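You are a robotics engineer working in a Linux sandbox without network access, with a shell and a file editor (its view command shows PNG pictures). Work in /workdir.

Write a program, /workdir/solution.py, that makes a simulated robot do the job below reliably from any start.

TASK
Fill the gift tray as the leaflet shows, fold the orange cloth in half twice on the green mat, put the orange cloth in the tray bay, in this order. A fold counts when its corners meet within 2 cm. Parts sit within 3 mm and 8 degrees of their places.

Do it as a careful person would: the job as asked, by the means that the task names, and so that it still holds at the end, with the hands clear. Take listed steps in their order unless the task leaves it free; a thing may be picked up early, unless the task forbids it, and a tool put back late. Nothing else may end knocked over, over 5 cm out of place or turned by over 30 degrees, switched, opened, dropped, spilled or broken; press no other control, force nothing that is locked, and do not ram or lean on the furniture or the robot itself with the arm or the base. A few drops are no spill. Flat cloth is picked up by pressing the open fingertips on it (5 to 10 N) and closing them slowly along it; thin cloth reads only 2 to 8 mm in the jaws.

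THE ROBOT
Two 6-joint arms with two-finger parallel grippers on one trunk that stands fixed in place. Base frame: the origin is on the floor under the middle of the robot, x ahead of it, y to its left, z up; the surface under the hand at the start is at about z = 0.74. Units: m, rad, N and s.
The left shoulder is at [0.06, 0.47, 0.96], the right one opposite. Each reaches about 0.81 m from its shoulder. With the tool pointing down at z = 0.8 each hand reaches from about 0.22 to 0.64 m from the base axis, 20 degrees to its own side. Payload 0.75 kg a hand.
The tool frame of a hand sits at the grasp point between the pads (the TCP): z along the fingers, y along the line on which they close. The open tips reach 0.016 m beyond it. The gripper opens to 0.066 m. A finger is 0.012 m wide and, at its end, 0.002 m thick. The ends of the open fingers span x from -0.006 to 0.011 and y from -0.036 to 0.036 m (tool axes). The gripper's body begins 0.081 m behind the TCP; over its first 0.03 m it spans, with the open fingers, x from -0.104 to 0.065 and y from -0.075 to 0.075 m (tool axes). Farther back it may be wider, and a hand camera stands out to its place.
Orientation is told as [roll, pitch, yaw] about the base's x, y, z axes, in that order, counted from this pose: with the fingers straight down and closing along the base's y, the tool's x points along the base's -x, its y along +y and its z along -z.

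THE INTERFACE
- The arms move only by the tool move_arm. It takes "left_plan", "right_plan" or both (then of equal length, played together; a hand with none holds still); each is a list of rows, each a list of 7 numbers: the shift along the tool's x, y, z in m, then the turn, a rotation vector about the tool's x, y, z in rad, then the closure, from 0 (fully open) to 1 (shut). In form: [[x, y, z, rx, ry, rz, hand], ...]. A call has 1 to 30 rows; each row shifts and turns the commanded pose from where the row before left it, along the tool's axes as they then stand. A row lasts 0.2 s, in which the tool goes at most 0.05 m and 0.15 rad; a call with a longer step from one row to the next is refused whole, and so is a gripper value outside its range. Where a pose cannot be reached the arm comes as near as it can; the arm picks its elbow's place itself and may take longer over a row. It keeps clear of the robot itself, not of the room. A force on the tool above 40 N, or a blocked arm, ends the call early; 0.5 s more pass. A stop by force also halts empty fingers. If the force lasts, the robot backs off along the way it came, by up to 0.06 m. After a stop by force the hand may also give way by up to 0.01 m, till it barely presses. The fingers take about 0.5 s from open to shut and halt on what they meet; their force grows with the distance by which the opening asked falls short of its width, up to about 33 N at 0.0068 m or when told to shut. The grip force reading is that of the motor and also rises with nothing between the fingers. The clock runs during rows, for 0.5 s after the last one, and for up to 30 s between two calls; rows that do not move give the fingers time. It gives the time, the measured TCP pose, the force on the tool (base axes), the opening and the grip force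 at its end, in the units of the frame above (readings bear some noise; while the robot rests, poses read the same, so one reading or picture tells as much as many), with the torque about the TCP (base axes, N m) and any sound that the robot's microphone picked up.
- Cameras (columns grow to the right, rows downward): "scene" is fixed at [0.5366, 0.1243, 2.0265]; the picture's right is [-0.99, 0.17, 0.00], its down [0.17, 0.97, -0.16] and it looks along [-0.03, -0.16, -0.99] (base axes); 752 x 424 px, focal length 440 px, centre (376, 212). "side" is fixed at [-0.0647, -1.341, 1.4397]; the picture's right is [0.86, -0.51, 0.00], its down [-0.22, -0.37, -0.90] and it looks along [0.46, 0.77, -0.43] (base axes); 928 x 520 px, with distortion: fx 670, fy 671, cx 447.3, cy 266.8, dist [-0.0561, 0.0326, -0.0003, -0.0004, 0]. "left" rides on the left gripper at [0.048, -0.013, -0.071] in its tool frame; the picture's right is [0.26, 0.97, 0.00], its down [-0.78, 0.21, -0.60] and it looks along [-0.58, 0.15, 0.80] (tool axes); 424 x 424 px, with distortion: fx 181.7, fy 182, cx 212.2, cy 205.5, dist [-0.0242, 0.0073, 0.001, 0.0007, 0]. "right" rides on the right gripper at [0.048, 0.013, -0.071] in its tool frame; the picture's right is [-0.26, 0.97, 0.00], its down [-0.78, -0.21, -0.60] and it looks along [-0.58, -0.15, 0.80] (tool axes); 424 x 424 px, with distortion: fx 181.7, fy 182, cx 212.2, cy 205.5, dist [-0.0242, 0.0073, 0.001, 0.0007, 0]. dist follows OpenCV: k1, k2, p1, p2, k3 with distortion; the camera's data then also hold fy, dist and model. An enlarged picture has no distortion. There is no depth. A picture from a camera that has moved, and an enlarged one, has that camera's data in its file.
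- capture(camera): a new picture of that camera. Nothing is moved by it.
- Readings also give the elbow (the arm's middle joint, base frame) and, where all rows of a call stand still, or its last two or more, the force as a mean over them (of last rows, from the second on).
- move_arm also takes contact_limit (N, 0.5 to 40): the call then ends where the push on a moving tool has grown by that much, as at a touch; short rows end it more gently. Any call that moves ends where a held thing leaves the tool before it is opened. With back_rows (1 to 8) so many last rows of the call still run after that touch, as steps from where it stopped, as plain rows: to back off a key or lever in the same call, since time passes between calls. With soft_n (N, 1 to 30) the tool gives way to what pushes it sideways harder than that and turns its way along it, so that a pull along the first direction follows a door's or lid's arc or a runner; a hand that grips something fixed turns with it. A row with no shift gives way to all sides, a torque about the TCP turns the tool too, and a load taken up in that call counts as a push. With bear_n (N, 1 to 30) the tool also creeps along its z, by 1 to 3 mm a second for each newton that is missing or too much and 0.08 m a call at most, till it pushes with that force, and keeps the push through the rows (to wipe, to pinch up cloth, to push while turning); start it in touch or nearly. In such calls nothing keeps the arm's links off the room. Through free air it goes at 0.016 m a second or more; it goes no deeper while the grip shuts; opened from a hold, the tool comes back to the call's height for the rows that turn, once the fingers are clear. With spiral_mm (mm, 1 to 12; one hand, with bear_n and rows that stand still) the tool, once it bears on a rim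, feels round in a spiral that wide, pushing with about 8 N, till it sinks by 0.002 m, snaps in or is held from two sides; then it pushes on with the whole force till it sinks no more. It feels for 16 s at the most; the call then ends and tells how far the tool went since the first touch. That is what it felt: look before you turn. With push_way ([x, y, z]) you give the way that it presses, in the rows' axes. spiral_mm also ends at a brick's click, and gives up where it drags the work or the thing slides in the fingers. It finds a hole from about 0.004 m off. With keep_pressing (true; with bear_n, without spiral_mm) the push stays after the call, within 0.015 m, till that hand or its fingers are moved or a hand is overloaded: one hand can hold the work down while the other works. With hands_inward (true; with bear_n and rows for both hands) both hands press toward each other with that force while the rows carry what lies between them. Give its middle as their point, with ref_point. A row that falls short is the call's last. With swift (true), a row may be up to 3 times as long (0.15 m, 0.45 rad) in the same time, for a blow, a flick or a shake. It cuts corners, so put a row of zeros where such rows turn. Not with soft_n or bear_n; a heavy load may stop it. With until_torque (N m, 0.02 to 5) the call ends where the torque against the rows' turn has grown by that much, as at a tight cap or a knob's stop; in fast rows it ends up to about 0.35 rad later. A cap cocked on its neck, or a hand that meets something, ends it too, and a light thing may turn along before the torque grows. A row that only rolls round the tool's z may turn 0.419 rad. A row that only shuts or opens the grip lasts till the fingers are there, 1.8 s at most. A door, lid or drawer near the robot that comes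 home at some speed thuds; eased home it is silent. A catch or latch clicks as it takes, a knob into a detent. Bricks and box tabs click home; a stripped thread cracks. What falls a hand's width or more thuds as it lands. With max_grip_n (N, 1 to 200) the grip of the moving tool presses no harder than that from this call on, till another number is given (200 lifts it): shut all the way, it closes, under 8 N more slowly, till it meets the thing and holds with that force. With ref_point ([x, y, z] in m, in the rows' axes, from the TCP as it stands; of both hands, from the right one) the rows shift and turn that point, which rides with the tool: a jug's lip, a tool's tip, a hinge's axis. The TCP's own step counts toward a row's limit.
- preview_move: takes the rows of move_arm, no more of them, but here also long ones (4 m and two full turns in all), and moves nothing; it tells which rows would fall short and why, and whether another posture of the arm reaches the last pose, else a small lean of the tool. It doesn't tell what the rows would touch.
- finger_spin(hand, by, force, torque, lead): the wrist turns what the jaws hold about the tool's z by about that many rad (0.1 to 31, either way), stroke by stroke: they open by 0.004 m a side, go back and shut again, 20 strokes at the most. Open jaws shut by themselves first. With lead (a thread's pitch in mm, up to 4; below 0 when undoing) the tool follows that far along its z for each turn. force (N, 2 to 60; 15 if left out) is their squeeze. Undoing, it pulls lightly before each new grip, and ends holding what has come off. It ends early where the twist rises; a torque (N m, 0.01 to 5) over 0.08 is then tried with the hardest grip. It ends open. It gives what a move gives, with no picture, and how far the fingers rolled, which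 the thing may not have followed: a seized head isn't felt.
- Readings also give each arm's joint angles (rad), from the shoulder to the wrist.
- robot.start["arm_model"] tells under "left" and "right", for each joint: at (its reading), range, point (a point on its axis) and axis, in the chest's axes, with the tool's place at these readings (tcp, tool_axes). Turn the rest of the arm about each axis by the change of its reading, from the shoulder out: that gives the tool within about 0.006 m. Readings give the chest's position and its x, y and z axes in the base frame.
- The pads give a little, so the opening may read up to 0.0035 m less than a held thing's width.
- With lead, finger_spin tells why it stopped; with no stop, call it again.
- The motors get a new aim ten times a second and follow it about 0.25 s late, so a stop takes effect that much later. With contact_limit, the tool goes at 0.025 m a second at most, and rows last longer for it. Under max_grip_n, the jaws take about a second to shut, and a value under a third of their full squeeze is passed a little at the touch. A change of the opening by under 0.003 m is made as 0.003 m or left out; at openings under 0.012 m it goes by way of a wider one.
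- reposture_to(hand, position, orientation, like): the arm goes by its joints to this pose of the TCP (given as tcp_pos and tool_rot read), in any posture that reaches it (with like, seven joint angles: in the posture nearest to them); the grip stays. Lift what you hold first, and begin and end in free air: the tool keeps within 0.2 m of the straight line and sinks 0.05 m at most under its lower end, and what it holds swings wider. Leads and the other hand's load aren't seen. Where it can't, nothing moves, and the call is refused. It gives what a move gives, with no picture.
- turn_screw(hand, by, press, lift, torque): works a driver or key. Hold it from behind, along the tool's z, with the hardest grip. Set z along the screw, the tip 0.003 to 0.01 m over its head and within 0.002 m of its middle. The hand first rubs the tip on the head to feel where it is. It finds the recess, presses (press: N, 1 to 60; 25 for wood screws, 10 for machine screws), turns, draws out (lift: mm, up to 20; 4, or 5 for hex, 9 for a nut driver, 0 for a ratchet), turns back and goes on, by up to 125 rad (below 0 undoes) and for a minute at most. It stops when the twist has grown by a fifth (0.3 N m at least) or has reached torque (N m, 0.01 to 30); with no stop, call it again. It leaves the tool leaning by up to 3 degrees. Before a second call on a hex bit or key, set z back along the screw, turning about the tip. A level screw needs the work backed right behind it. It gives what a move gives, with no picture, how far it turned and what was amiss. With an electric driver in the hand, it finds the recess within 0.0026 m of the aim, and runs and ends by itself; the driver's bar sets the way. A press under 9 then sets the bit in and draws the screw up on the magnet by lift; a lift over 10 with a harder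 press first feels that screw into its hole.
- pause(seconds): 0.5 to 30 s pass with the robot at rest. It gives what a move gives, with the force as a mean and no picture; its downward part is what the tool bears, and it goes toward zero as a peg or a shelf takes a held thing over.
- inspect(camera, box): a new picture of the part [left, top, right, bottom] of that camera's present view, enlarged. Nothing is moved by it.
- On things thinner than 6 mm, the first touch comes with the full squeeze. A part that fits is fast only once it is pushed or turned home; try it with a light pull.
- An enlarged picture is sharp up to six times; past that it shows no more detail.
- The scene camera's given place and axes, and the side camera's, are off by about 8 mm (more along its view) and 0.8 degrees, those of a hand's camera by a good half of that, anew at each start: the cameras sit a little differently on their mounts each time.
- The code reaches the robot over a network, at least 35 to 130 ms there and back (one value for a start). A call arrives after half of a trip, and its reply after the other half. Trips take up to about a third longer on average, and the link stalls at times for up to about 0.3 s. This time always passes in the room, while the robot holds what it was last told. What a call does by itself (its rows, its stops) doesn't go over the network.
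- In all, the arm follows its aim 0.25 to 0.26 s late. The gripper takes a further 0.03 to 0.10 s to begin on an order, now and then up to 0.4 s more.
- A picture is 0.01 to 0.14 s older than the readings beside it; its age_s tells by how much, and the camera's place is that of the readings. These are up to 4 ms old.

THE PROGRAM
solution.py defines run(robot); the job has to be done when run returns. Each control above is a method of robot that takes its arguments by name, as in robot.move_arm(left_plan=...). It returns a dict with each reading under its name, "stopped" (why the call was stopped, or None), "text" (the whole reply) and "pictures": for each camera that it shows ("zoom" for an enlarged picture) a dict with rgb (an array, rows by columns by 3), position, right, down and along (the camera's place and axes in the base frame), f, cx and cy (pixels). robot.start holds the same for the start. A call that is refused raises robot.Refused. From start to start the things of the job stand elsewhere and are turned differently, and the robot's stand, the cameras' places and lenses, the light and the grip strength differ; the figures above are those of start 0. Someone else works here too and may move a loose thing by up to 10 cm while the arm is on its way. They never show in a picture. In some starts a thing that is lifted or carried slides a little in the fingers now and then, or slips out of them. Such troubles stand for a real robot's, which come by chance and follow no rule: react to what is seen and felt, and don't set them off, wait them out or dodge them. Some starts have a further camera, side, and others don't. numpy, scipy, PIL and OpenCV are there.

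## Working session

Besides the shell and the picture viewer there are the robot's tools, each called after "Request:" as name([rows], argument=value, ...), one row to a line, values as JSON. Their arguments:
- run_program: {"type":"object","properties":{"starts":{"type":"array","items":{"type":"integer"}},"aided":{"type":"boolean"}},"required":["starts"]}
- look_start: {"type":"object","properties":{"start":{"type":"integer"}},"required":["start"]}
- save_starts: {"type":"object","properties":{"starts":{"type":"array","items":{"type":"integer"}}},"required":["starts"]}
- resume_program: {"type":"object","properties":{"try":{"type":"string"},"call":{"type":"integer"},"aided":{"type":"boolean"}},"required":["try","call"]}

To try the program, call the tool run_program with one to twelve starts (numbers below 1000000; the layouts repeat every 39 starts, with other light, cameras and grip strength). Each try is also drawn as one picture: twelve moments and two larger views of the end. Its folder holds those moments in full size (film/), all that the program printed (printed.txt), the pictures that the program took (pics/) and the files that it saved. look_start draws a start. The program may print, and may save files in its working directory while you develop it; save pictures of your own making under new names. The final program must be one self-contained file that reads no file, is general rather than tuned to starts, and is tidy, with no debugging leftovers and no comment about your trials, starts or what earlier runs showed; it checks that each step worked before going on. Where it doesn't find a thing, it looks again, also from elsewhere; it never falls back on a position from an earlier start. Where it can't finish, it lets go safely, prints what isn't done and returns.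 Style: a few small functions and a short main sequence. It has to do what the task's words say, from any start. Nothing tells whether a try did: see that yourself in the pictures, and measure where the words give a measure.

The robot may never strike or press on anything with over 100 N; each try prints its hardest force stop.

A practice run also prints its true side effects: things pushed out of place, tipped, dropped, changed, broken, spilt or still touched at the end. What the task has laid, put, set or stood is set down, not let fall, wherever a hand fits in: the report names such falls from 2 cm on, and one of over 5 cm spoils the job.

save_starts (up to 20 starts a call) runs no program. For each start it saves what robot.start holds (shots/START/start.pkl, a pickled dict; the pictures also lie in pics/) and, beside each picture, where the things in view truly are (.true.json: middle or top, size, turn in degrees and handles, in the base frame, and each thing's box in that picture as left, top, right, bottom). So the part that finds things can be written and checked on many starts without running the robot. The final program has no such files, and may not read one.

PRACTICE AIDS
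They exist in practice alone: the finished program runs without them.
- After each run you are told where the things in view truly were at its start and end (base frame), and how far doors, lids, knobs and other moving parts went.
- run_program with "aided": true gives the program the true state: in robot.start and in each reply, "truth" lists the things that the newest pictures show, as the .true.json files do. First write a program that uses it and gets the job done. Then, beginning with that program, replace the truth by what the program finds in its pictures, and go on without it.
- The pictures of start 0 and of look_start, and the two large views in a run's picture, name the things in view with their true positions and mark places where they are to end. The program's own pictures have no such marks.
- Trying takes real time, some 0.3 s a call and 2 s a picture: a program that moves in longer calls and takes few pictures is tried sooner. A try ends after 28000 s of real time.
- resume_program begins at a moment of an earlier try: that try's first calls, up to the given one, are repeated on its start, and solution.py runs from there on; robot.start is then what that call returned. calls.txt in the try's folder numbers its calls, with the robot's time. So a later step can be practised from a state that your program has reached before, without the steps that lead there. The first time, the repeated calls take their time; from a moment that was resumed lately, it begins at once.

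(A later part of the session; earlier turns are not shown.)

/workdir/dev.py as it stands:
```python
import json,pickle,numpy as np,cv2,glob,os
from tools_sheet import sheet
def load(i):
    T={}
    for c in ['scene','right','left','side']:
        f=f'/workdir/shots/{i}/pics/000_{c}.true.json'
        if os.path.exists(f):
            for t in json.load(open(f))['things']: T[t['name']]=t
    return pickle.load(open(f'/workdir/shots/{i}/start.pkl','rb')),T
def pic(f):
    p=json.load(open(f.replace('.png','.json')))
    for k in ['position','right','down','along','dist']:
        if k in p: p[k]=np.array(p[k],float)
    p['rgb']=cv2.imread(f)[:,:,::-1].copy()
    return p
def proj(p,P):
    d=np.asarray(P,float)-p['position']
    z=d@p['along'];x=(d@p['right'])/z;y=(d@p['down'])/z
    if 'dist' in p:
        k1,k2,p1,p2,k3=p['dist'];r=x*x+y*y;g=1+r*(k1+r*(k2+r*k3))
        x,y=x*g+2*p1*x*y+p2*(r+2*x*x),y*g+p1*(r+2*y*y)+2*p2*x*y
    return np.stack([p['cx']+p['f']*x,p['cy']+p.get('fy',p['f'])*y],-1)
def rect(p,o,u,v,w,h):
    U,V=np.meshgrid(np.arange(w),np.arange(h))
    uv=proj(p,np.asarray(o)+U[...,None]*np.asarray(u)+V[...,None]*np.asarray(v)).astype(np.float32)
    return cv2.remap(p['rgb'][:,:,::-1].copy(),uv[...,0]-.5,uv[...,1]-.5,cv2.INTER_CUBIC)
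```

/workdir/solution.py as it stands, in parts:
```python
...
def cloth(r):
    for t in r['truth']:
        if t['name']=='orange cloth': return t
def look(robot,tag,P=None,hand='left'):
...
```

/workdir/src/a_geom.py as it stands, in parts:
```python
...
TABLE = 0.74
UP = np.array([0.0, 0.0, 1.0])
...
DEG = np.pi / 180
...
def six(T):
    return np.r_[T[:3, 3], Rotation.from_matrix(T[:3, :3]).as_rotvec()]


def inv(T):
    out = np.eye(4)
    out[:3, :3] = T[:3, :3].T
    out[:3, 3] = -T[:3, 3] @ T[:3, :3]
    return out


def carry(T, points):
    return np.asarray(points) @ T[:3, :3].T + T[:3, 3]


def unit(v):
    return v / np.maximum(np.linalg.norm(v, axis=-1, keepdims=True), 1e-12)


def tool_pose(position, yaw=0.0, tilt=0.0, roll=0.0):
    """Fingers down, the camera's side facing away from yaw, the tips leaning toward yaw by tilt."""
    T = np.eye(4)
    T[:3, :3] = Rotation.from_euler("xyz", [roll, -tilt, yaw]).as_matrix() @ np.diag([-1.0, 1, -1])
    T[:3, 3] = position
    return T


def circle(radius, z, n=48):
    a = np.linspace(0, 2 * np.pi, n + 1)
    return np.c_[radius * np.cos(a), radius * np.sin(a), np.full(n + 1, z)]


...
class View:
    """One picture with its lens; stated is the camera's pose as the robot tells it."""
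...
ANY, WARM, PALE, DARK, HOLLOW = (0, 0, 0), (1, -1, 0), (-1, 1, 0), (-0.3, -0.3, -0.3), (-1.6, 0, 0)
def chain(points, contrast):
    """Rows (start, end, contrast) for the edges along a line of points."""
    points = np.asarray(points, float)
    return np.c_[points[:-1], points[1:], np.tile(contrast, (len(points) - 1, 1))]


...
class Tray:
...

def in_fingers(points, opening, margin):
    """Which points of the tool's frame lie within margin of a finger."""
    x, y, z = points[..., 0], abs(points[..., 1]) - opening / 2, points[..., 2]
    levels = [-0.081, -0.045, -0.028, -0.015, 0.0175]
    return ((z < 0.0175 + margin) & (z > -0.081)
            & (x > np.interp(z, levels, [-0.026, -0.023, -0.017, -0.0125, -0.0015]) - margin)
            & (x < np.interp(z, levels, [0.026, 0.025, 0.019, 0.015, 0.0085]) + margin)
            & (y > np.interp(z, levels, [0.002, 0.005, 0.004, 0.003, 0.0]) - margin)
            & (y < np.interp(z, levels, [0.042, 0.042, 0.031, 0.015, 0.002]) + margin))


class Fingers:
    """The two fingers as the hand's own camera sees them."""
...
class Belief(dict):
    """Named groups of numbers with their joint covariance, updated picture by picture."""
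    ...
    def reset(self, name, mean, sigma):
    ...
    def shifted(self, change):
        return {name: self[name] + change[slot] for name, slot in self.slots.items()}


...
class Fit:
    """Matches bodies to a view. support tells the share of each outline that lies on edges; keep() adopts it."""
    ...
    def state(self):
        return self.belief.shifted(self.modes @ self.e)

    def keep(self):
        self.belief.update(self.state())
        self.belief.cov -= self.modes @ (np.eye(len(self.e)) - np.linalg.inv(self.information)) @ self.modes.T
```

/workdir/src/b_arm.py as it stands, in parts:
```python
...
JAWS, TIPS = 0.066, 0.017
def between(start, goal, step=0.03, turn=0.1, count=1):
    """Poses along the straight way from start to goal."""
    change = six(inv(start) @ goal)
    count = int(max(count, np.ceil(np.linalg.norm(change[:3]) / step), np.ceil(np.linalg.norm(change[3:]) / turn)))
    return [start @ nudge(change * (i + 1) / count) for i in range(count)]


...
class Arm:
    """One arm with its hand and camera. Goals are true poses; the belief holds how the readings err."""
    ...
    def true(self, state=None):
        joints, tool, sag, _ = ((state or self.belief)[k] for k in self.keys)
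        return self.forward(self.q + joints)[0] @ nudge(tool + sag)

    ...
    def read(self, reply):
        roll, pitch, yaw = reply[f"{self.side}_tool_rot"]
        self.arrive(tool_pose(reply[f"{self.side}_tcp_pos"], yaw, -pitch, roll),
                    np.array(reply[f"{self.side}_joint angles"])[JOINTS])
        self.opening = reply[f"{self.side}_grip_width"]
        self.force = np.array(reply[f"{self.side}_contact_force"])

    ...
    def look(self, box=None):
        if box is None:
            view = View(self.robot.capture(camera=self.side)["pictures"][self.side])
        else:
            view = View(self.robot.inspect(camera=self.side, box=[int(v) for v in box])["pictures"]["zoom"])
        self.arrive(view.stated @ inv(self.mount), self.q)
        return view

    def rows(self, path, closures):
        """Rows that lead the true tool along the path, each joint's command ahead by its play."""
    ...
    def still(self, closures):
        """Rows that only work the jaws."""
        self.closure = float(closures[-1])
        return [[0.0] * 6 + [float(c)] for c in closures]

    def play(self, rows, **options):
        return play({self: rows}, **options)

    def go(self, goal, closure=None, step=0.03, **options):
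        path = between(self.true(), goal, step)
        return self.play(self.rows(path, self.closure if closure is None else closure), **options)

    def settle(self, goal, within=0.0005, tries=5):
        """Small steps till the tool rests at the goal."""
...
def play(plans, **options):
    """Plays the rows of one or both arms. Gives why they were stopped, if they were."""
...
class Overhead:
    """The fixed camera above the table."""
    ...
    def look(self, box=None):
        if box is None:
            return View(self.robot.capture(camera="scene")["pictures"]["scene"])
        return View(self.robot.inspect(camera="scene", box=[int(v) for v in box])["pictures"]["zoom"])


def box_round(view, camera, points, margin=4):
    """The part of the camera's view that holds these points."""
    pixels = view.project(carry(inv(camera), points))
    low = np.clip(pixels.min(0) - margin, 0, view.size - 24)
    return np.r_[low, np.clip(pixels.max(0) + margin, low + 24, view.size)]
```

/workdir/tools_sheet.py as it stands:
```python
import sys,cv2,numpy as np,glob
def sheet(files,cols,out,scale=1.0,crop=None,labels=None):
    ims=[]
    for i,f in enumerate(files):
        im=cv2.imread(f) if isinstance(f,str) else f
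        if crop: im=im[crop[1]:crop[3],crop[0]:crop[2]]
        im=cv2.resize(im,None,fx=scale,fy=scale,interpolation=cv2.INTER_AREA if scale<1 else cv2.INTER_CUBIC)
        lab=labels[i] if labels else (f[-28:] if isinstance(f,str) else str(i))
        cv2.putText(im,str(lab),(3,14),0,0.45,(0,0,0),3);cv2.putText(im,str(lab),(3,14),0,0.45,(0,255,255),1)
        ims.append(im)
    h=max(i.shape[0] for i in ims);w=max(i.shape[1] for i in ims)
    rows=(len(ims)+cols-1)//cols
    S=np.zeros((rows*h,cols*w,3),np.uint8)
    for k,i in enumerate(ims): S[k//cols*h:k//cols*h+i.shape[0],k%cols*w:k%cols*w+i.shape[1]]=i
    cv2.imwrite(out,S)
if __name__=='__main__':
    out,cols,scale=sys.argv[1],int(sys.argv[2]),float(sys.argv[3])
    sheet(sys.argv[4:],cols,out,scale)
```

```bash
cd /workdir && python3 - <<'EOF'
s=open('/workdir/src/a_geom.py').read()
s=s.replace('''def in_fingers(''','''class Oblong:
    """A flat rectangle on the table, with the numbers x, y, yaw and its two half sides."""
    CORNERS = np.array([(-1.0, 1, 0), (-1, -1, 0), (1, -1, 0), (1, 1, 0)])

    def __init__(self, name, contrast, height):
        self.keys, self.height = [name], height
        self.rows = np.vstack([chain(np.linspace(a, b, 40), contrast)
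                               for a, b in zip(self.CORNERS, np.roll(self.CORNERS, -1, 0))])

    def pose(self, state):
        x, y, yaw, a, b = state[self.keys[0]]
        return pose((x, y, TABLE + self.height), UP * yaw) @ np.diag([a, b, 1, 1])

    def edges(self, eye):
        return self.rows


def in_fingers(''')
open('/workdir/src/a_geom.py','w').write(s)
from dev import *
L=[load(i)[1]['orange cloth']['centre'][:2] for i in range(39)]
open('/workdir/xbase.py','w').write('''
LAYOUTS=%s
'''%L+'''
import time,pickle
np.set_printoptions(suppress=True,linewidth=200)
NAMES={'incense stand':'stand','blue powder jar':'blue jar','brass bell':'bell','green powder jar':'green jar','brass candlestick':'candlestick','white candle':'candle','stubby incense stick':'stick'}
def draw(view,fit,scale=1):
    im=cv2.resize(view.rgb[:,:,::-1],None,fx=scale,fy=scale,interpolation=cv2.INTER_CUBIC)
    ok=getattr(fit,'on_edge',np.zeros(len(fit.outline.pixels),bool))
    for u,o in zip(fit.outline.pixels,ok): cv2.circle(im,tuple(((u*scale-.5)*16).astype(int)),12,(255,255,0) if o else (255,0,255),-1,cv2.LINE_AA,4)
    return im
class X:
    def __init__(s,robot):
        s.robot=robot;s.b=Belief();s.l,s.r=Arm(robot,s.b,'left'),Arm(robot,s.b,'right');s.top=Overhead(robot,s.b)
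        s.T=T={t['name']:t for t in robot.start['truth']};s.n=0
        c=T['orange cloth'];s.C=C=np.array(c['own_corners']);s.id=int(np.argmin(np.linalg.norm(np.array(LAYOUTS)-c['centre'][:2],axis=1)))
        u=(C[2]+C[3]-C[0]-C[1])/2;v=(C[0]+C[3]-C[1]-C[2])/2
        s.b.reset('cloth',[*C.mean(0)[:2],np.arctan2(u[1],u[0]),np.linalg.norm(u)/2,np.linalg.norm(v)/2],[.0005,.0005,.002,.001,.001])
        s.b.reset('mat',[*T['green mat']['top'][:2],0,.34,.54],[.0005,.0005,.001,.001,.001])
        s.b.reset('tray',[*T['red-lined gift tray']['centre'][:2],0],[.0004,.0004,.001])
        s.cloth,s.mat,s.tray=Oblong('cloth',WARM,.001),Oblong('mat',PALE,0),Tray()
        for a in(s.l,s.r):
            f=Fingers(a);F=Fit(s.b,View(robot.start['pictures'][a.side]),a,[f]);F.keep()
    def calib(s,a,bodies=None):
        v=a.look();f=Fingers(a);before=a.true()
        F=Fit(s.b,v,a,bodies or [s.cloth,s.mat,s.tray],[f,s.tray]);F.keep();d=six(inv(before)@a.true())
        print(' calib',a.side,' '.join('%.1f(%d)'%(F.support[x],F.counts[x]) for x in F.support),'moved',(d[:3]*1e3).round(1),(d[3:]/DEG).round(2),'J',(s.b[a.keys[0]]/DEG).round(1))
        s.n+=1;cv2.imwrite('fit%02d.png'%s.n,draw(v,F))
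    def truth(s,tag='',side=True):
        r=s.robot.capture(camera='scene');c=[t for t in r['truth'] if t['name']=='orange cloth'][0];s.C=np.array(c['own_corners'])
        print(tag,'corners',(s.C*1000).round().astype(int).tolist(),{k:v for k,v in c.items() if k not in('name','corners','own_corners','box')})
        return s.C
    def zoom(s,cam,P,r):
        v=View(s.robot.start['pictures'][cam]);P=np.array(P)
        s.robot.inspect(camera=cam,box=[int(x) for x in box_round(v,v.stated,P+r*np.array([(1,1,0),(1,-1,0),(-1,1,0),(-1,-1,0),(0,0,.7)]))])
    def show(s,a,tag,goal=None):
        T=a.true();e='' if goal is None else 'miss %s %s'%(((T[:3,3]-goal[:3,3])*1e3).round(1),(six(inv(goal)@T)[3:]/DEG).round(2))
        print(tag,a.side,'t=%.1f'%a.reply['time_s'],T[:3,3].round(4),e,'F',a.force,'w',a.opening,a.reply[a.side+'_gripper_force'],a.reply['stopped'] or '')
''')
EOF
cat > mk.sh <<'EOF'
#!/bin/bash
cat src/a_geom.py src/b_arm.py xbase.py "$@" > solution.py && python3 -m py_compile solution.py
EOF
chmod +x mk.sh
cat > x1.py <<'EOF'
def pinch(x,a,G,opening,f=7,n=12):
    g0=1-opening/JAWS
    a.go(shifted(G,UP*.06),g0);x.calib(a)
    H=shifted(G,UP*(TIPS+.008));a.go(H,step=.015);x.show(a,'low',H);a.settle(H);x.show(a,'settled',H);x.calib(a);a.settle(H)
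    H=shifted(G,UP*(TIPS+.001));a.go(H,step=.004);x.show(a,'touch',H)
    a.play(a.still([g0]*5),bear_n=f);x.show(a,'bear',H)
    a.play(a.still([*np.linspace(g0,1,n),1,1]),bear_n=f);x.show(a,'shut',H)
def run(robot):
    x=X(robot);l,r=x.l,x.r;C=x.C;c=C.mean(0);yaw=x.b['cloth'][2]
    u=np.array([np.cos(yaw),np.sin(yaw),0]);v=np.cross(UP,u)
    r.go(tool_pose([.25,-.62,1.0],-30*DEG))
    for p,y in [((-.1,.05),-30),((-.02,.1),-90)]:
        l.go(tool_pose(c+[*p,.2],y*DEG));x.calib(l)
    m=(C[0]+C[3])/2;m2=(C[1]+C[2])/2
    var={0:('along',.05,.015),8:('across',.05,.008),10:('across',.05,-.012),13:('along',.03,.012)}[x.id]
    kind,op,inset=var;print('VARIANT',var)
    d=inset+(op/2 if kind=='across' else 0)
    y=yaw-(90*DEG if kind=='along' else 0)
    G=tool_pose(m-v*d,y);pinch(x,l,G,op)
    x.zoom('side',m,.08);l.look();x.truth('pinched')
    if l.opening<.0006: return
    a=l.true()[:3,3];b=m2+v*max(inset,0)+UP*.03;mid=(a+b)/2;R=np.linalg.norm(b-a)/2
    def at(t):
        p=mid+(a-mid)*np.cos(t)+UP*R*.8*np.sin(t);k=t/np.pi
        return tool_pose(p,y,-35*DEG*k) if kind=='along' else tool_pose(p,y,0,35*DEG*k)
    for seg in np.split(np.linspace(0,np.pi,25)[1:],4):
        l.play(l.rows([at(t) for t in seg],1));x.show(l,'arc',at(seg[-1]));x.zoom('side',c,.2)
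    l.play(l.still([.7,.4,.4]));l.go(shifted(l.true(),UP*.08-v*.02));x.zoom('side',c,.2)
    l.go(tool_pose([.25,.45,1.0]));x.zoom('scene',c,.2);C=x.truth('folded');print('gaps',np.linalg.norm(C[0]-C[1]),np.linalg.norm(C[3]-C[2]))
EOF
./mk.sh x1.py
```

```text
(no output)
```

Request:
run_program(starts=[0,8,10,13], aided=true)

```text
start 0: the program ran to its end; ended at 27 s after 25 calls; force stops 0; side effects: gift cloth is still touched; picture: runs/010_start0/film.png
truly, at the start (base frame, m): incense stand middle [0.468, -0.21, 0.757], turned -124.0 degrees; blue powder jar middle [0.315, -0.227, 0.765], turned -81.0 degrees; brass bell middle [0.558, -0.192, 0.779], turned -79.0 degrees; green powder jar middle [0.501, -0.125, 0.765], turned -156.0 degrees; brass candlestick middle [0.375, -0.098, 0.763], turned -52.0 degrees; white candle middle [0.251, -0.197, 0.765], turned 13.0 degrees; stubby incense stick middle [0.426, -0.217, 0.758], turned 46.0 degrees; orange cloth middle [0.4, 0.147, 0.742], its own corners [[0.238, 0.32, 0.74], [0.222, -0.01, 0.74], [0.561, -0.027, 0.74], [0.578, 0.303, 0.74]], 100% lying open; green mat top [0.547, -0.08, 0.74], turned -90.0 degrees; tray bay top [0.365, -0.385, 0.745], turned -90.0 degrees; red-lined gift tray middle [0.396, -0.385, 0.752], turned -90.0 degrees
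truly, at the end (base frame, m): incense stand middle [0.468, -0.21, 0.757], turned -124.0 degrees; blue powder jar middle [0.315, -0.227, 0.765], turned -81.0 degrees; brass bell middle [0.558, -0.192, 0.779], turned -79.0 degrees; green powder jar middle [0.501, -0.125, 0.765], turned -156.0 degrees; brass candlestick middle [0.375, -0.098, 0.763], turned -52.0 degrees; white candle middle [0.251, -0.197, 0.765], turned 13.0 degrees; stubby incense stick middle [0.426, -0.217, 0.758], turned 46.0 degrees; orange cloth middle [0.407, 0.149, 0.742], its own corners [[0.276, 0.337, 0.74], [0.22, 0.002, 0.74], [0.559, -0.034, 0.74], [0.577, 0.306, 0.74]], 97% lying open; green mat top [0.547, -0.08, 0.74], turned -90.0 degrees; tray bay top [0.365, -0.385, 0.745], turned -90.0 degrees; gold parcel middle [0.337, -0.775, 0.757], turned -85.0 degrees; wick packet middle [0.447, -0.775, 0.755], turned -93.0 degrees; red-lined gift tray middle [0.396, -0.385, 0.752], turned -90.0 degrees; teal box lid flap middle [0.412, -0.883, 0.741], turned to 0.0 degrees (shut 90.0, open 0.0)
truly, parts that move: teal box lid flap turns from 90 (shut) to 0 (open) degrees: 0 at the start, 0 to 0 on the way, 0 at the end
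 calib left 1.0(280) 0.8(122) 0.0(0) moved [-3.5 -2.   0.5] [-1.66 -1.65  2.09] J [ 1.1  0.1 -0.  -2.1 -1.  -0.2]
 calib left 1.0(275) 0.9(105) 0.8(236) moved [-1.  -0.3  0.6] [-0.14  0.35 -0.02] J [ 1.3  0.1  0.1 -2.4 -1.2  0.1]
VARIANT ('along', 0.05, 0.015)
 calib left 1.0(206) 0.6(32) 0.7(247) moved [-0.   0.5  0.3] [-0.02  0.08  0.04] J [ 1.3  0.1 -0.  -2.4 -1.1  0.1]
low left t=11.7 [0.4064 0.2942 0.764 ] miss [-0.8 -2.3 -1. ] [ 0.32 -0.35  0.05] F [-0.1 -0.1  3.3] w 0.05 0.1 
settled left t=15.8 [0.4083 0.2966 0.7647] miss [ 1.1  0.1 -0.3] [-0.3  -0.02  0.05] F [-5.1  2.9  3. ] w 0.05 0.0 
 calib left 1.0(167) 0.5(42) 0.5(253) moved [-0.3  0.3  0.2] [ 0.02 -0.02  0.03] J [ 1.3  0.1 -0.1 -2.4 -1.   0.2]
touch left t=21.1 [0.4081 0.2969 0.759 ] miss [0.8 0.4 1. ] [-0.04  0.15 -0.2 ] F [-5.5  2.9  3.3] w 0.05 0.0 
bear left t=22.7 [0.4095 0.2962 0.7561] miss [ 2.3 -0.3 -1.9] [-0.26  0.08 -0.13] F [-7.2  2.7 11.8] w 0.0506 1.7 
shut left t=26.6 [0.4113 0.294  0.7561] miss [ 4.1 -2.6 -1.9] [-0.72  0.13  0.1 ] F [-6.9  2.8 10.9] w 0.0 25.3 
pinched corners [[276, 337, 740], [220, 2, 740], [559, -34, 740], [577, 306, 740]] {'centre': [0.407, 0.149, 0.742], 'top_z': 0.764, 'lies_open': 0.97}

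start 8: the program ran to its end; ended at 49 s after 39 calls; force stops 0; side effects: none; picture: runs/010_start8/film.png
truly, at the start (base frame, m): incense stand middle [0.596, -0.095, 0.757], turned 161.0 degrees; blue powder jar middle [0.394, -0.145, 0.765], turned -51.0 degrees; brass bell middle [0.511, -0.171, 0.779], turned -92.0 degrees; green powder jar middle [0.437, -0.217, 0.765], turned 135.0 degrees; brass candlestick middle [0.368, -0.21, 0.763], turned 116.0 degrees; white candle middle [0.586, -0.235, 0.765], turned 67.0 degrees; stubby incense stick middle [0.305, -0.158, 0.758], turned 50.0 degrees; orange cloth middle [0.426, 0.134, 0.742], its own corners [[0.266, 0.308, 0.74], [0.246, -0.021, 0.74], [0.586, -0.042, 0.74], [0.605, 0.288, 0.74]], 100% lying open; green mat top [0.547, -0.08, 0.74], turned -90.0 degrees; tray bay top [0.365, -0.385, 0.745], turned -90.0 degrees; red-lined gift tray middle [0.396, -0.385, 0.752], turned -90.0 degrees; leaflet middle [0.772, -0.271, 0.873], turned -84.0 degrees
truly, at the end (base frame, m): incense stand middle [0.596, -0.095, 0.757], turned 161.0 degrees; blue powder jar middle [0.394, -0.145, 0.765], turned -51.0 degrees; brass bell middle [0.511, -0.171, 0.779], turned -92.0 degrees; green powder jar middle [0.437, -0.217, 0.765], turned 135.0 degrees; brass candlestick middle [0.368, -0.21, 0.763], turned 116.0 degrees; white candle middle [0.586, -0.235, 0.765], turned 67.0 degrees; stubby incense stick middle [0.305, -0.158, 0.758], turned 50.0 degrees; orange cloth middle [0.394, 0.051, 0.751], its own corners [[0.291, 0.093, 0.749], [0.252, -0.003, 0.74], [0.591, -0.02, 0.74], [0.453, 0.095, 0.779]], 34% lying open; green mat top [0.547, -0.08, 0.74], turned -90.0 degrees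; tray bay top [0.365, -0.385, 0.745], turned -90.0 degrees; gold parcel middle [0.337, -0.775, 0.757], turned -85.0 degrees; wick packet middle [0.447, -0.775, 0.755], turned -93.0 degrees; floor fan vanes middle [0.447, 0.785, 0.99], turned to 0.0 degrees (shut 0.0, open 180.0); red-lined gift tray middle [0.396, -0.385, 0.752], turned -90.0 degrees; teal box lid flap middle [0.412, -0.883, 0.741], turned to 0.0 degrees (shut 90.0, open 0.0)
truly, parts that move: teal box lid flap turns from 90 (shut) to 0 (open) degrees: 0 at the start, 0 to 0 on the way, 0 at the end; floor fan vanes turns from 0 (shut) to 180 (open) degrees: 0 at the start, 0 to 0 on the way, 0 at the end
 calib left 1.0(272) 0.8(89) 0.0(0) moved [1.2 2.5 0.4] [0.4  1.41 0.26] J [-0.6  0.3 -0.3  0.7  1.1 -1. ]
 calib left 1.0(275) 0.8(133) 0.8(241) moved [-0.7  0.5 -0.4] [ 0.47 -0.37  0.01] J [-0.7  0.4 -0.5  1.   1.5 -1.3]
VARIANT ('across', 0.05, 0.008)
 calib left 1.0(150) 1.0(86) 0.0(0) moved [-0.1 -1.2 -0.6] [0.03 0.03 0.09] J [-0.7  0.4 -0.7  1.   1.7 -1.3]
low left t=13.7 [0.4341 0.2627 0.7667] miss [ 0.6 -2.4  1.7] [ 0.28 -0.08 -0.18] F [ 0.9 -0.1  4.1] w 0.05 0.1 
settled left t=17.9 [0.4317 0.2635 0.7642] miss [-1.8 -1.6 -0.8] [ 0.17  0.21 -0.13] F [ 7.  -2.7 -1.8] w 0.05 0.0 
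 calib left 1.0(142) 1.0(87) 0.0(0) moved [-0.   0.1 -0.4] [ 0.02 -0.    0.07] J [-0.7  0.4 -0.6  1.   1.6 -1.3]
touch left t=23.1 [0.4344 0.2644 0.7585] miss [ 0.9 -0.7  0.5] [ 0.16 -0.26 -0.2 ] F [-7.   3.   3.3] w 0.05 0.1 
bear left t=24.8 [0.4374 0.263  0.7566] miss [ 3.9 -2.1 -1.4] [ 0.19 -0.79 -0.38] F [-5.8  4.4 11.6] w 0.05 0.4 
shut left t=33.8 [0.4406 0.2622 0.757 ] miss [ 7.  -2.9 -1. ] [ 0.54 -1.42  0.02] F [-2.3  0.7 10. ] w 0.002 4.9 
pinched corners [[289, 334, 741], [251, -2, 740], [590, -24, 740], [597, 304, 740]] {'centre': [0.431, 0.151, 0.742], 'top_z': 0.764, 'lies_open': 0.94}
arc left t=35.9 [0.4331 0.2225 0.8292] miss [ -3.9   2.3 -10.7] [-0.75  0.91  0.12] F [-6.9  6.2  0.6] w 0.0018 5.0 
arc left t=38.0 [0.4283 0.1221 0.8791] miss [-0.1  2.8  0.9] [-0.21  0.02  0.11] F [-9.1 11.3 -0.6] w 0.0018 4.2 
arc left t=40.0 [0.3944 0.0477 0.8852] miss [-25.6  29.4  36. ] [ 5.43 -1.29 -1.73] F [ 11.9 -20.4  -0.6] w 0.0018 4.4 
arc left t=41.9 [0.3762 0.0285 0.8903] miss [-40.3  52.1 120.3] [13.92 -3.76 -4.98] F [  9.9 -16.2  -2.4] w 0.0018 4.5 
folded corners [[291, 93, 749], [252, -3, 740], [591, -20, 740], [453, 95, 779]] {'centre': [0.394, 0.051, 0.751], 'top_z': 0.812, 'lies_open': 0.34}
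gaps 0.10400961494015828 0.18382056468197455

start 10: the program ran to its end; ended at 44 s after 39 calls; force stops 0; side effects: none; picture: runs/010_start10/film.png
truly, at the start (base frame, m): incense stand middle [0.627, -0.197, 0.757], turned 24.0 degrees; blue powder jar middle [0.541, -0.144, 0.765], turned 61.0 degrees; brass bell middle [0.46, -0.102, 0.779], turned -118.0 degrees; green powder jar middle [0.437, -0.186, 0.765], turned 178.0 degrees; brass candlestick middle [0.341, -0.19, 0.763], turned -173.0 degrees; white candle middle [0.496, -0.208, 0.765], turned 152.0 degrees; stubby incense stick middle [0.576, -0.222, 0.758], turned -118.0 degrees; orange cloth middle [0.398, 0.139, 0.742], its own corners [[0.218, 0.293, 0.74], [0.238, -0.036, 0.74], [0.577, -0.017, 0.74], [0.558, 0.313, 0.74]], 100% lying open; green mat top [0.547, -0.08, 0.74], turned -90.0 degrees; tray bay top [0.365, -0.385, 0.745], turned -90.0 degrees; red-lined gift tray middle [0.396, -0.385, 0.752], turned -90.0 degrees
truly, at the end (base frame, m): incense stand middle [0.627, -0.197, 0.757], turned 24.0 degrees; blue powder jar middle [0.541, -0.144, 0.765], turned 61.0 degrees; brass bell middle [0.46, -0.102, 0.779], turned -118.0 degrees; green powder jar middle [0.437, -0.186, 0.765], turned 178.0 degrees; brass candlestick middle [0.341, -0.19, 0.763], turned -173.0 degrees; white candle middle [0.496, -0.208, 0.765], turned 152.0 degrees; stubby incense stick middle [0.576, -0.222, 0.758], turned -118.0 degrees; orange cloth middle [0.388, 0.05, 0.757], its own corners [[0.301, -0.038, 0.74], [0.241, -0.019, 0.74], [0.58, 0.009, 0.74], [0.423, 0.11, 0.75]], 38% lying open; green mat top [0.547, -0.08, 0.74], turned -90.0 degrees; tray bay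 top [0.365, -0.385, 0.745], turned -90.0 degrees; gold parcel middle [0.337, -0.775, 0.757], turned -85.0 degrees; wick packet middle [0.447, -0.775, 0.755], turned -93.0 degrees; red-lined gift tray middle [0.396, -0.385, 0.752], turned -90.0 degrees; floor fan vanes middle [0.447, 0.785, 0.99], turned to 0.0 degrees (shut 0.0, open 180.0); teal box lid flap middle [0.412, -0.883, 0.741], turned to 0.0 degrees (shut 90.0, open 0.0)
truly, parts that move: teal box lid flap turns from 90 (shut) to 0 (open) degrees: 0 at the start, 0 to 0 on the way, 0 at the end; floor fan vanes turns from 0 (shut) to 180 (open) degrees: 0 at the start, 0 to 0 on the way, 0 at the end
 calib left 1.0(274) 0.9(131) 0.0(0) moved [ 0.4 -2.1  0.8] [ 0.02 -0.54 -6.72] J [ 0.2 -0.1  0.3  0.  -0.6  6.7]
 calib left 1.0(287) 0.8(111) 0.8(237) moved [ 0.9 -0.6  0. ] [ 0.32 -0.26  0.01] J [-0.1 -0.1  0.3  0.3 -0.4  6.3]
VARIANT ('across', 0.05, -0.012)
 calib left 1.0(142) 1.0(90) 0.0(0) moved [ 0.1  1.1 -0.7] [ 0.17 -0.19  0.02] J [-0.1 -0.3  0.6  0.2 -0.7  6.4]
low left t=13.4 [0.3865 0.2919 0.765 ] miss [-2.3  1.8 -0. ] [-0.31  0.25  0.19] F [-5.3  2.9  3.1] w 0.05 0.1 
settled left t=17.3 [0.3883 0.2909 0.7648] miss [-0.5  0.9 -0.2] [-0.17  0.05 -0.28] F [ 5.3 -2.9 -6.8] w 0.05 0.0 
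 calib left 1.0(159) 1.0(78) 0.0(0) moved [-0.1  0.2  0.1] [0.   0.02 0.01] J [-0.1 -0.3  0.6  0.2 -0.7  6.3]
touch left t=22.2 [0.3892 0.29   0.7597] miss [ 0.5 -0.   1.7] [ 0.27 -0.34 -0.05] F [ 2.3 -0.7  3. ] w 0.05 0.0 
bear left t=23.8 [0.39   0.2894 0.7571] miss [ 1.3 -0.6 -0.9] [ 0.47 -0.55  0.29] F [-0.3  1.  11.8] w 0.0495 0.0 
shut left t=29.5 [0.3893 0.2873 0.7573] miss [ 0.6 -2.7 -0.7] [ 0.47 -0.55  0.23] F [ 0.9 -1.5 10. ] w 0.0018 21.5 
pinched corners [[227, 315, 763], [239, -20, 740], [578, 2, 740], [546, 336, 740]] {'centre': [0.398, 0.157, 0.742], 'top_z': 0.763, 'lies_open': 0.97}
arc left t=31.5 [0.39   0.2464 0.8399] miss [-2.3  5.2 -8. ] [-0.76  1.02 -0.08] F [-7.1  5.4  1. ] w 0.0018 21.8 
arc left t=33.3 [0.3975 0.1294 0.8876] miss [-1.1 -0.9 -1.7] [-0.49  0.33 -0.23] F [-8.6  9.6 -0.6] w 0.0018 21.8 
arc left t=35.4 [0.3815 0.0469 0.8885] miss [-23.4  27.5  31.5] [ 4.68 -0.65 -1.18] F [ 10.3 -16.6  -1.3] w 0.0018 22.4 
arc left t=37.4 [0.3642 0.0305 0.8914] miss [-43.3  57.  121.4] [14.99 -3.17 -4.04] F [ 2.1 -3.7 -3.2] w 0.0018 22.1 
folded corners [[301, -38, 740], [241, -19, 740], [580, 9, 740], [423, 110, 750]] {'centre': [0.388, 0.05, 0.757], 'top_z': 0.826, 'lies_open': 0.38}
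gaps 0.06293647591023825 0.18694919095839915

start 13: the program ran to its end; ended at 29 s after 25 calls; force stops 0; side effects: gift cloth is still touched; picture: runs/010_start13/film.png
truly, at the start (base frame, m): incense stand middle [0.277, -0.192, 0.757], turned 1.0 degrees; blue powder jar middle [0.357, -0.191, 0.765], turned 112.0 degrees; brass bell middle [0.58, -0.113, 0.779], turned 8.0 degrees; green powder jar middle [0.468, -0.143, 0.765], turned 134.0 degrees; brass candlestick middle [0.452, -0.204, 0.763], turned -104.0 degrees; white candle middle [0.334, -0.13, 0.765], turned -80.0 degrees; stubby incense stick middle [0.569, -0.223, 0.758], turned -69.0 degrees; orange cloth middle [0.431, 0.154, 0.742], its own corners [[0.245, 0.3, 0.74], [0.278, -0.027, 0.74], [0.617, 0.006, 0.74], [0.583, 0.335, 0.74]], 100% lying open; green mat top [0.547, -0.08, 0.74], turned -90.0 degrees; tray bay top [0.365, -0.385, 0.745], turned -90.0 degrees; red-lined gift tray middle [0.396, -0.385, 0.752], turned -90.0 degrees; leaflet middle [0.759, -0.236, 0.873], turned -82.0 degrees
truly, at the end (base frame, m): incense stand middle [0.277, -0.192, 0.757], turned 1.0 degrees; blue powder jar middle [0.357, -0.191, 0.765], turned 112.0 degrees; brass bell middle [0.58, -0.113, 0.779], turned 8.0 degrees; green powder jar middle [0.468, -0.143, 0.765], turned 134.0 degrees; brass candlestick middle [0.452, -0.204, 0.763], turned -104.0 degrees; white candle middle [0.334, -0.13, 0.765], turned -80.0 degrees; stubby incense stick middle [0.569, -0.223, 0.758], turned -69.0 degrees; orange cloth middle [0.432, 0.158, 0.742], its own corners [[0.266, 0.318, 0.74], [0.277, -0.022, 0.74], [0.616, 0.007, 0.74], [0.568, 0.343, 0.74]], 98% lying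 open; green mat top [0.547, -0.08, 0.74], turned -90.0 degrees; tray bay top [0.365, -0.385, 0.745], turned -90.0 degrees; gold parcel middle [0.337, -0.775, 0.757], turned -85.0 degrees; wick packet middle [0.447, -0.775, 0.755], turned -93.0 degrees; red-lined gift tray middle [0.396, -0.385, 0.752], turned -90.0 degrees; teal box lid flap middle [0.412, -0.883, 0.741], turned to 0.0 degrees (shut 90.0, open 0.0)
truly, parts that move: teal box lid flap turns from 90 (shut) to 0 (open) degrees: 0 at the start, 0 to 0 on the way, 0 at the end
 calib left 1.0(266) 0.9(97) 0.0(0) moved [ 0.1 -1.   0.3] [ 0.72  0.06 -1.36] J [-0.2 -0.   0.1  0.7 -0.2  0.8]
 calib left 1.0(280) 0.8(99) 0.8(231) moved [ 1.6 -0.8  0.6] [ 0.16 -0.47  0.1 ] J [-0.6 -0.1  0.2  1.1 -0.1  0.3]
VARIANT ('along', 0.03, 0.012)
 calib left 1.0(194) 0.4(38) 0.7(117) moved [ 0.2  0.3 -0.4] [-0.11 -0.09  0.09] J [-0.6 -0.2  0.3  1.1 -0.2  0.2]
low left t=11.7 [0.4125 0.3045 0.765 ] miss [-2.7 -1.1 -0. ] [0.17 0.01 0.2 ] F [1.3 0.3 3.1] w 0.03 0.0 
settled left t=15.4 [0.4157 0.3052 0.766 ] miss [ 0.5 -0.4  1. ] [-0.22  0.01 -0.14] F [ 2.1 -0.4  2.8] w 0.03 0.1 
 calib left 1.0(139) 0.4(38) 0.6(117) moved [ 0.2  0.2 -0.1] [ 0.03  0.04 -0.2 ] J [-0.6 -0.2  0.3  1.2 -0.2  0.2]
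touch left t=20.3 [0.4173 0.3047 0.7598] miss [ 2.1 -0.8  1.8] [-0.03 -0.05 -0.11] F [-5.9  2.2  3.2] w 0.03 0.1 
bear left t=21.9 [0.4187 0.3038 0.7559] miss [ 3.5 -1.8 -2.1] [-0.32 -0.16 -0.12] F [-8.6  4.3 12.8] w 0.0303 0.4 
shut left t=29.1 [0.4228 0.3023 0.7563] miss [ 7.6 -3.2 -1.7] [-1.   -0.68 -0.23] F [-5.8  3.3 11.2] w 0.0 24.9 
pinched corners [[266, 318, 740], [277, -22, 740], [616, 7, 740], [568, 343, 740]] {'centre': [0.432, 0.158, 0.742], 'top_z': 0.763, 'lies_open': 0.98}
```

```bash
cd /workdir && python3 - <<'EOF'
from tools_sheet import *
fs=[]
for s in (0,13,8,10):
    z=sorted(glob.glob(f'runs/010_start{s}/pics/*zoom.png'));l=sorted(glob.glob(f'runs/010_start{s}/pics/*left.png'))
    fs+= [z[0],l[-1]]+([z[2],z[4],z[-1]] if len(z)>2 else [])
ims=[cv2.imread(f) for f in fs]
ims=[cv2.resize(i,(int(i.shape[1]*330/i.shape[0]),330))[:,:480] for i in ims]
sheet(ims[:4]+ims[4:8]+ims[9:13]+[ims[8],ims[13]],4,'tmp/a.png',1,labels=[f[9:] for f in fs[:8]+fs[9:13]+[fs[8],fs[13]]])
EOF
```

```text
(no output)
```

View /workdir/tmp/a.png

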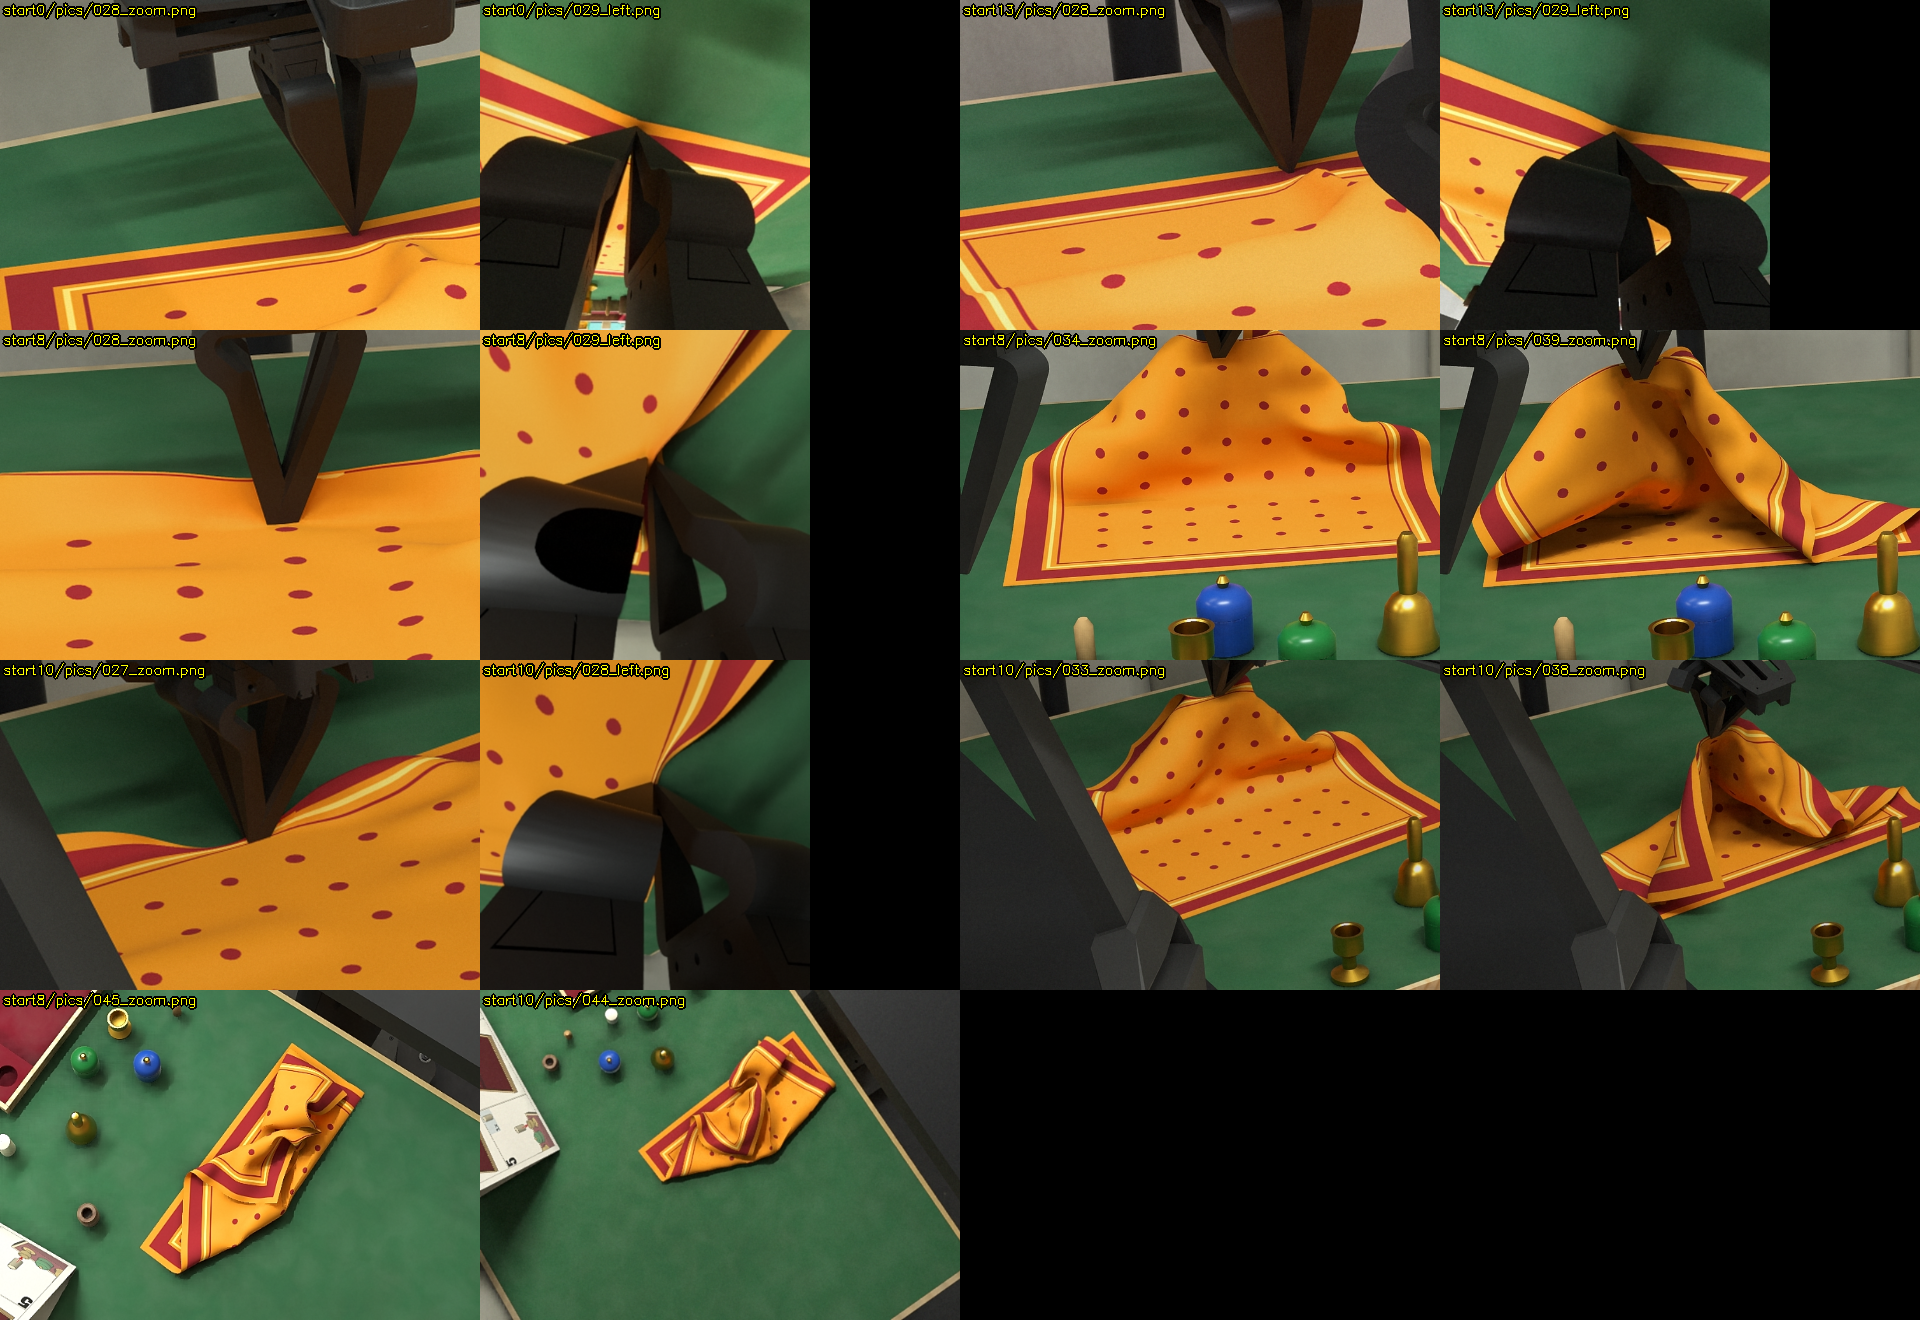

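```bash
cd /workdir && cat > x2.py <<'EOF'
def together(paths,closure=None,**kw):
    return play({a:a.rows(p,a.closure if closure is None else closure) for a,p in paths.items()},**kw)
def both_go(goals,closure=None,step=.03,**kw):
    n=max(len(between(a.true(),g,step)) for a,g in goals.items())
    return together({a:between(a.true(),g,step,count=n) for a,g in goals.items()},closure,**kw)
def tip_pose(p,yaw,tilt=0,roll=0):
    return tool_pose(p,yaw,tilt,roll)@pose((-.0035,0,-TIPS))
def tip(a): return carry(a.true(),[.0035,0,TIPS])
def pinch(x,G,opening,f=7,n=8):
    g0=1-opening/JAWS
    both_go({a:shifted(g,UP*.05) for a,g in G.items()},g0)
    for a in G: x.calib(a)
    both_go({a:shifted(g,UP*.012) for a,g in G.items()},step=.015)
    both_go({a:shifted(g,UP*.002) for a,g in G.items()},step=.004)
    for a in G: x.show(a,'touch',G[a])
    play({a:a.still([g0]*4) for a in G},bear_n=f)
    for a in G: x.show(a,'bear',G[a])
    play({a:a.still([*np.linspace(g0,1,n)[1:],1]) for a in G},bear_n=f)
    for a in G: x.show(a,'shut',G[a])
def park(x): both_go({x.l:tool_pose([.25,.45,1.0],-30*DEG),x.r:tool_pose([.25,-.45,1.0],30*DEG)},step=.04)
def prep(x):
    c=x.C.mean(0)
    both_go({x.l:tool_pose(c+[-.1,.17,.2],-30*DEG),x.r:tool_pose([.33,-.3,.95],10*DEG)});x.calib(x.l);x.calib(x.r)
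def fold1(x,bite,out,side=.018,tilt=12*DEG,short=None,ymid=0.02):
    l,r=x.l,x.r;C=x.truth('start');c=C.mean(0);e=C[3]+C[2]-C[0]-C[1];yaw=np.arctan2(e[1],e[0])
    u=np.array([np.cos(yaw),np.sin(yaw),0]);v=np.cross(UP,u);op=bite+out
    sg={l:1,r:-1}
    G={l:tip_pose(C[0]-v*side+u*(bite-op/2),yaw-90*DEG,tilt),r:tip_pose(C[1]+v*side+u*(bite-op/2),yaw+90*DEG,tilt)}
    pinch(x,G,op);x.zoom('side',C[1],.06);x.zoom('side',C[0],.06)
    if min(l.opening,r.opening)<.0004: return False
    half=np.linalg.norm(tip(l)-tip(r))/2+.003
    both_go({a:shifted(a.true(),UP*.04) for a in G});x.zoom('side',C[1],.06)
    both_go({a:tip_pose([.22,ymid+sg[a]*half,.785],-sg[a]*90*DEG,tilt) for a in G},step=.02)
    for a in G: x.show(a,'dragged')
    C=x.truth('dragged');x.zoom('scene',C.mean(0),.2);c=C.mean(0)
    v=unit(C[3]-C[2]);u=np.cross(v,UP);yaw=np.arctan2(u[1],u[0]);far=(C[2]+C[3])/2
    short=bite if short is None else short
    R=(.34-bite-short*0)/2;R=.17-bite;mid=far-u*.17;mid[2]=TABLE
    def at(a,t):
        rr=R*(1-.15*np.sin(2*t)**2)
        p=mid-u*rr*np.cos(t)+UP*(rr*np.sin(t)*.95+.008)+v*sg[a]*half+u*(bite-short)*t/np.pi
        return tip_pose(p,yaw-sg[a]*90*DEG,tilt+(8*DEG)*t/np.pi)
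    for seg in np.split(np.linspace(.4,np.pi,24),3):
        together({a:[at(a,t) for t in seg] for a in G});x.zoom('side',c,.17)
    for a in G: x.show(a,'laid',at(a,np.pi))
    x.truth('laid');x.zoom('side',C[2],.06)
    play({a:a.still([.8,.6,.5]) for a in G});x.zoom('side',C[2],.06)
    both_go({a:shifted(a.true(),UP*.02+u*.03) for a in G},step=.01)
    both_go({a:shifted(a.true(),UP*.08) for a in G})
    park(x);C=x.truth('folded');x.zoom('scene',C.mean(0)-[.08,0,0],.2);x.zoom('side',C.mean(0)-[.08,0,0],.17)
    print('gaps',((C[0]-C[3])*1e3).round(),((C[1]-C[2])*1e3).round())
    return True
EOF
cat > x2r.py <<'EOF'
def run(robot):
    x=X(robot);prep(x)
    var={30:(.028,.008),20:(.038,.008),2:(.02,.008)}[x.id];print('VARIANT',var)
    fold1(x,*var)
EOF
./mk.sh x2.py x2r.py
cat > sh.py <<'EOF'
import sys
from tools_sheet import *
run=sys.argv[1];h=int(sys.argv[2]);cols=int(sys.argv[3]);sel=sys.argv[4] if len(sys.argv)>4 else ':'
if run=='-': run=sorted(glob.glob('runs/*'))[-1][5:8]
fs=[]
for d in sorted(glob.glob(f'runs/{run}*')):
    z=sorted(glob.glob(d+'/pics/*zoom.png'))
    if ',' in sel: fs+=[z[i] for i in eval(sel) if -len(z)<=i<len(z)]
    else: fs+=eval('z[%s]'%sel)
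ims=[]
for f in fs:
    i=cv2.imread(f);k=min(h/i.shape[0],1.45*h/i.shape[1]);ims.append(cv2.resize(i,None,fx=k,fy=k,interpolation=cv2.INTER_AREA))
sheet(ims,cols,'tmp/a.png',1,labels=[f[9:].replace('/pics','').replace('_zoom.png','') for f in fs]);print(len(fs))
EOF
```

```text
(no output)
```

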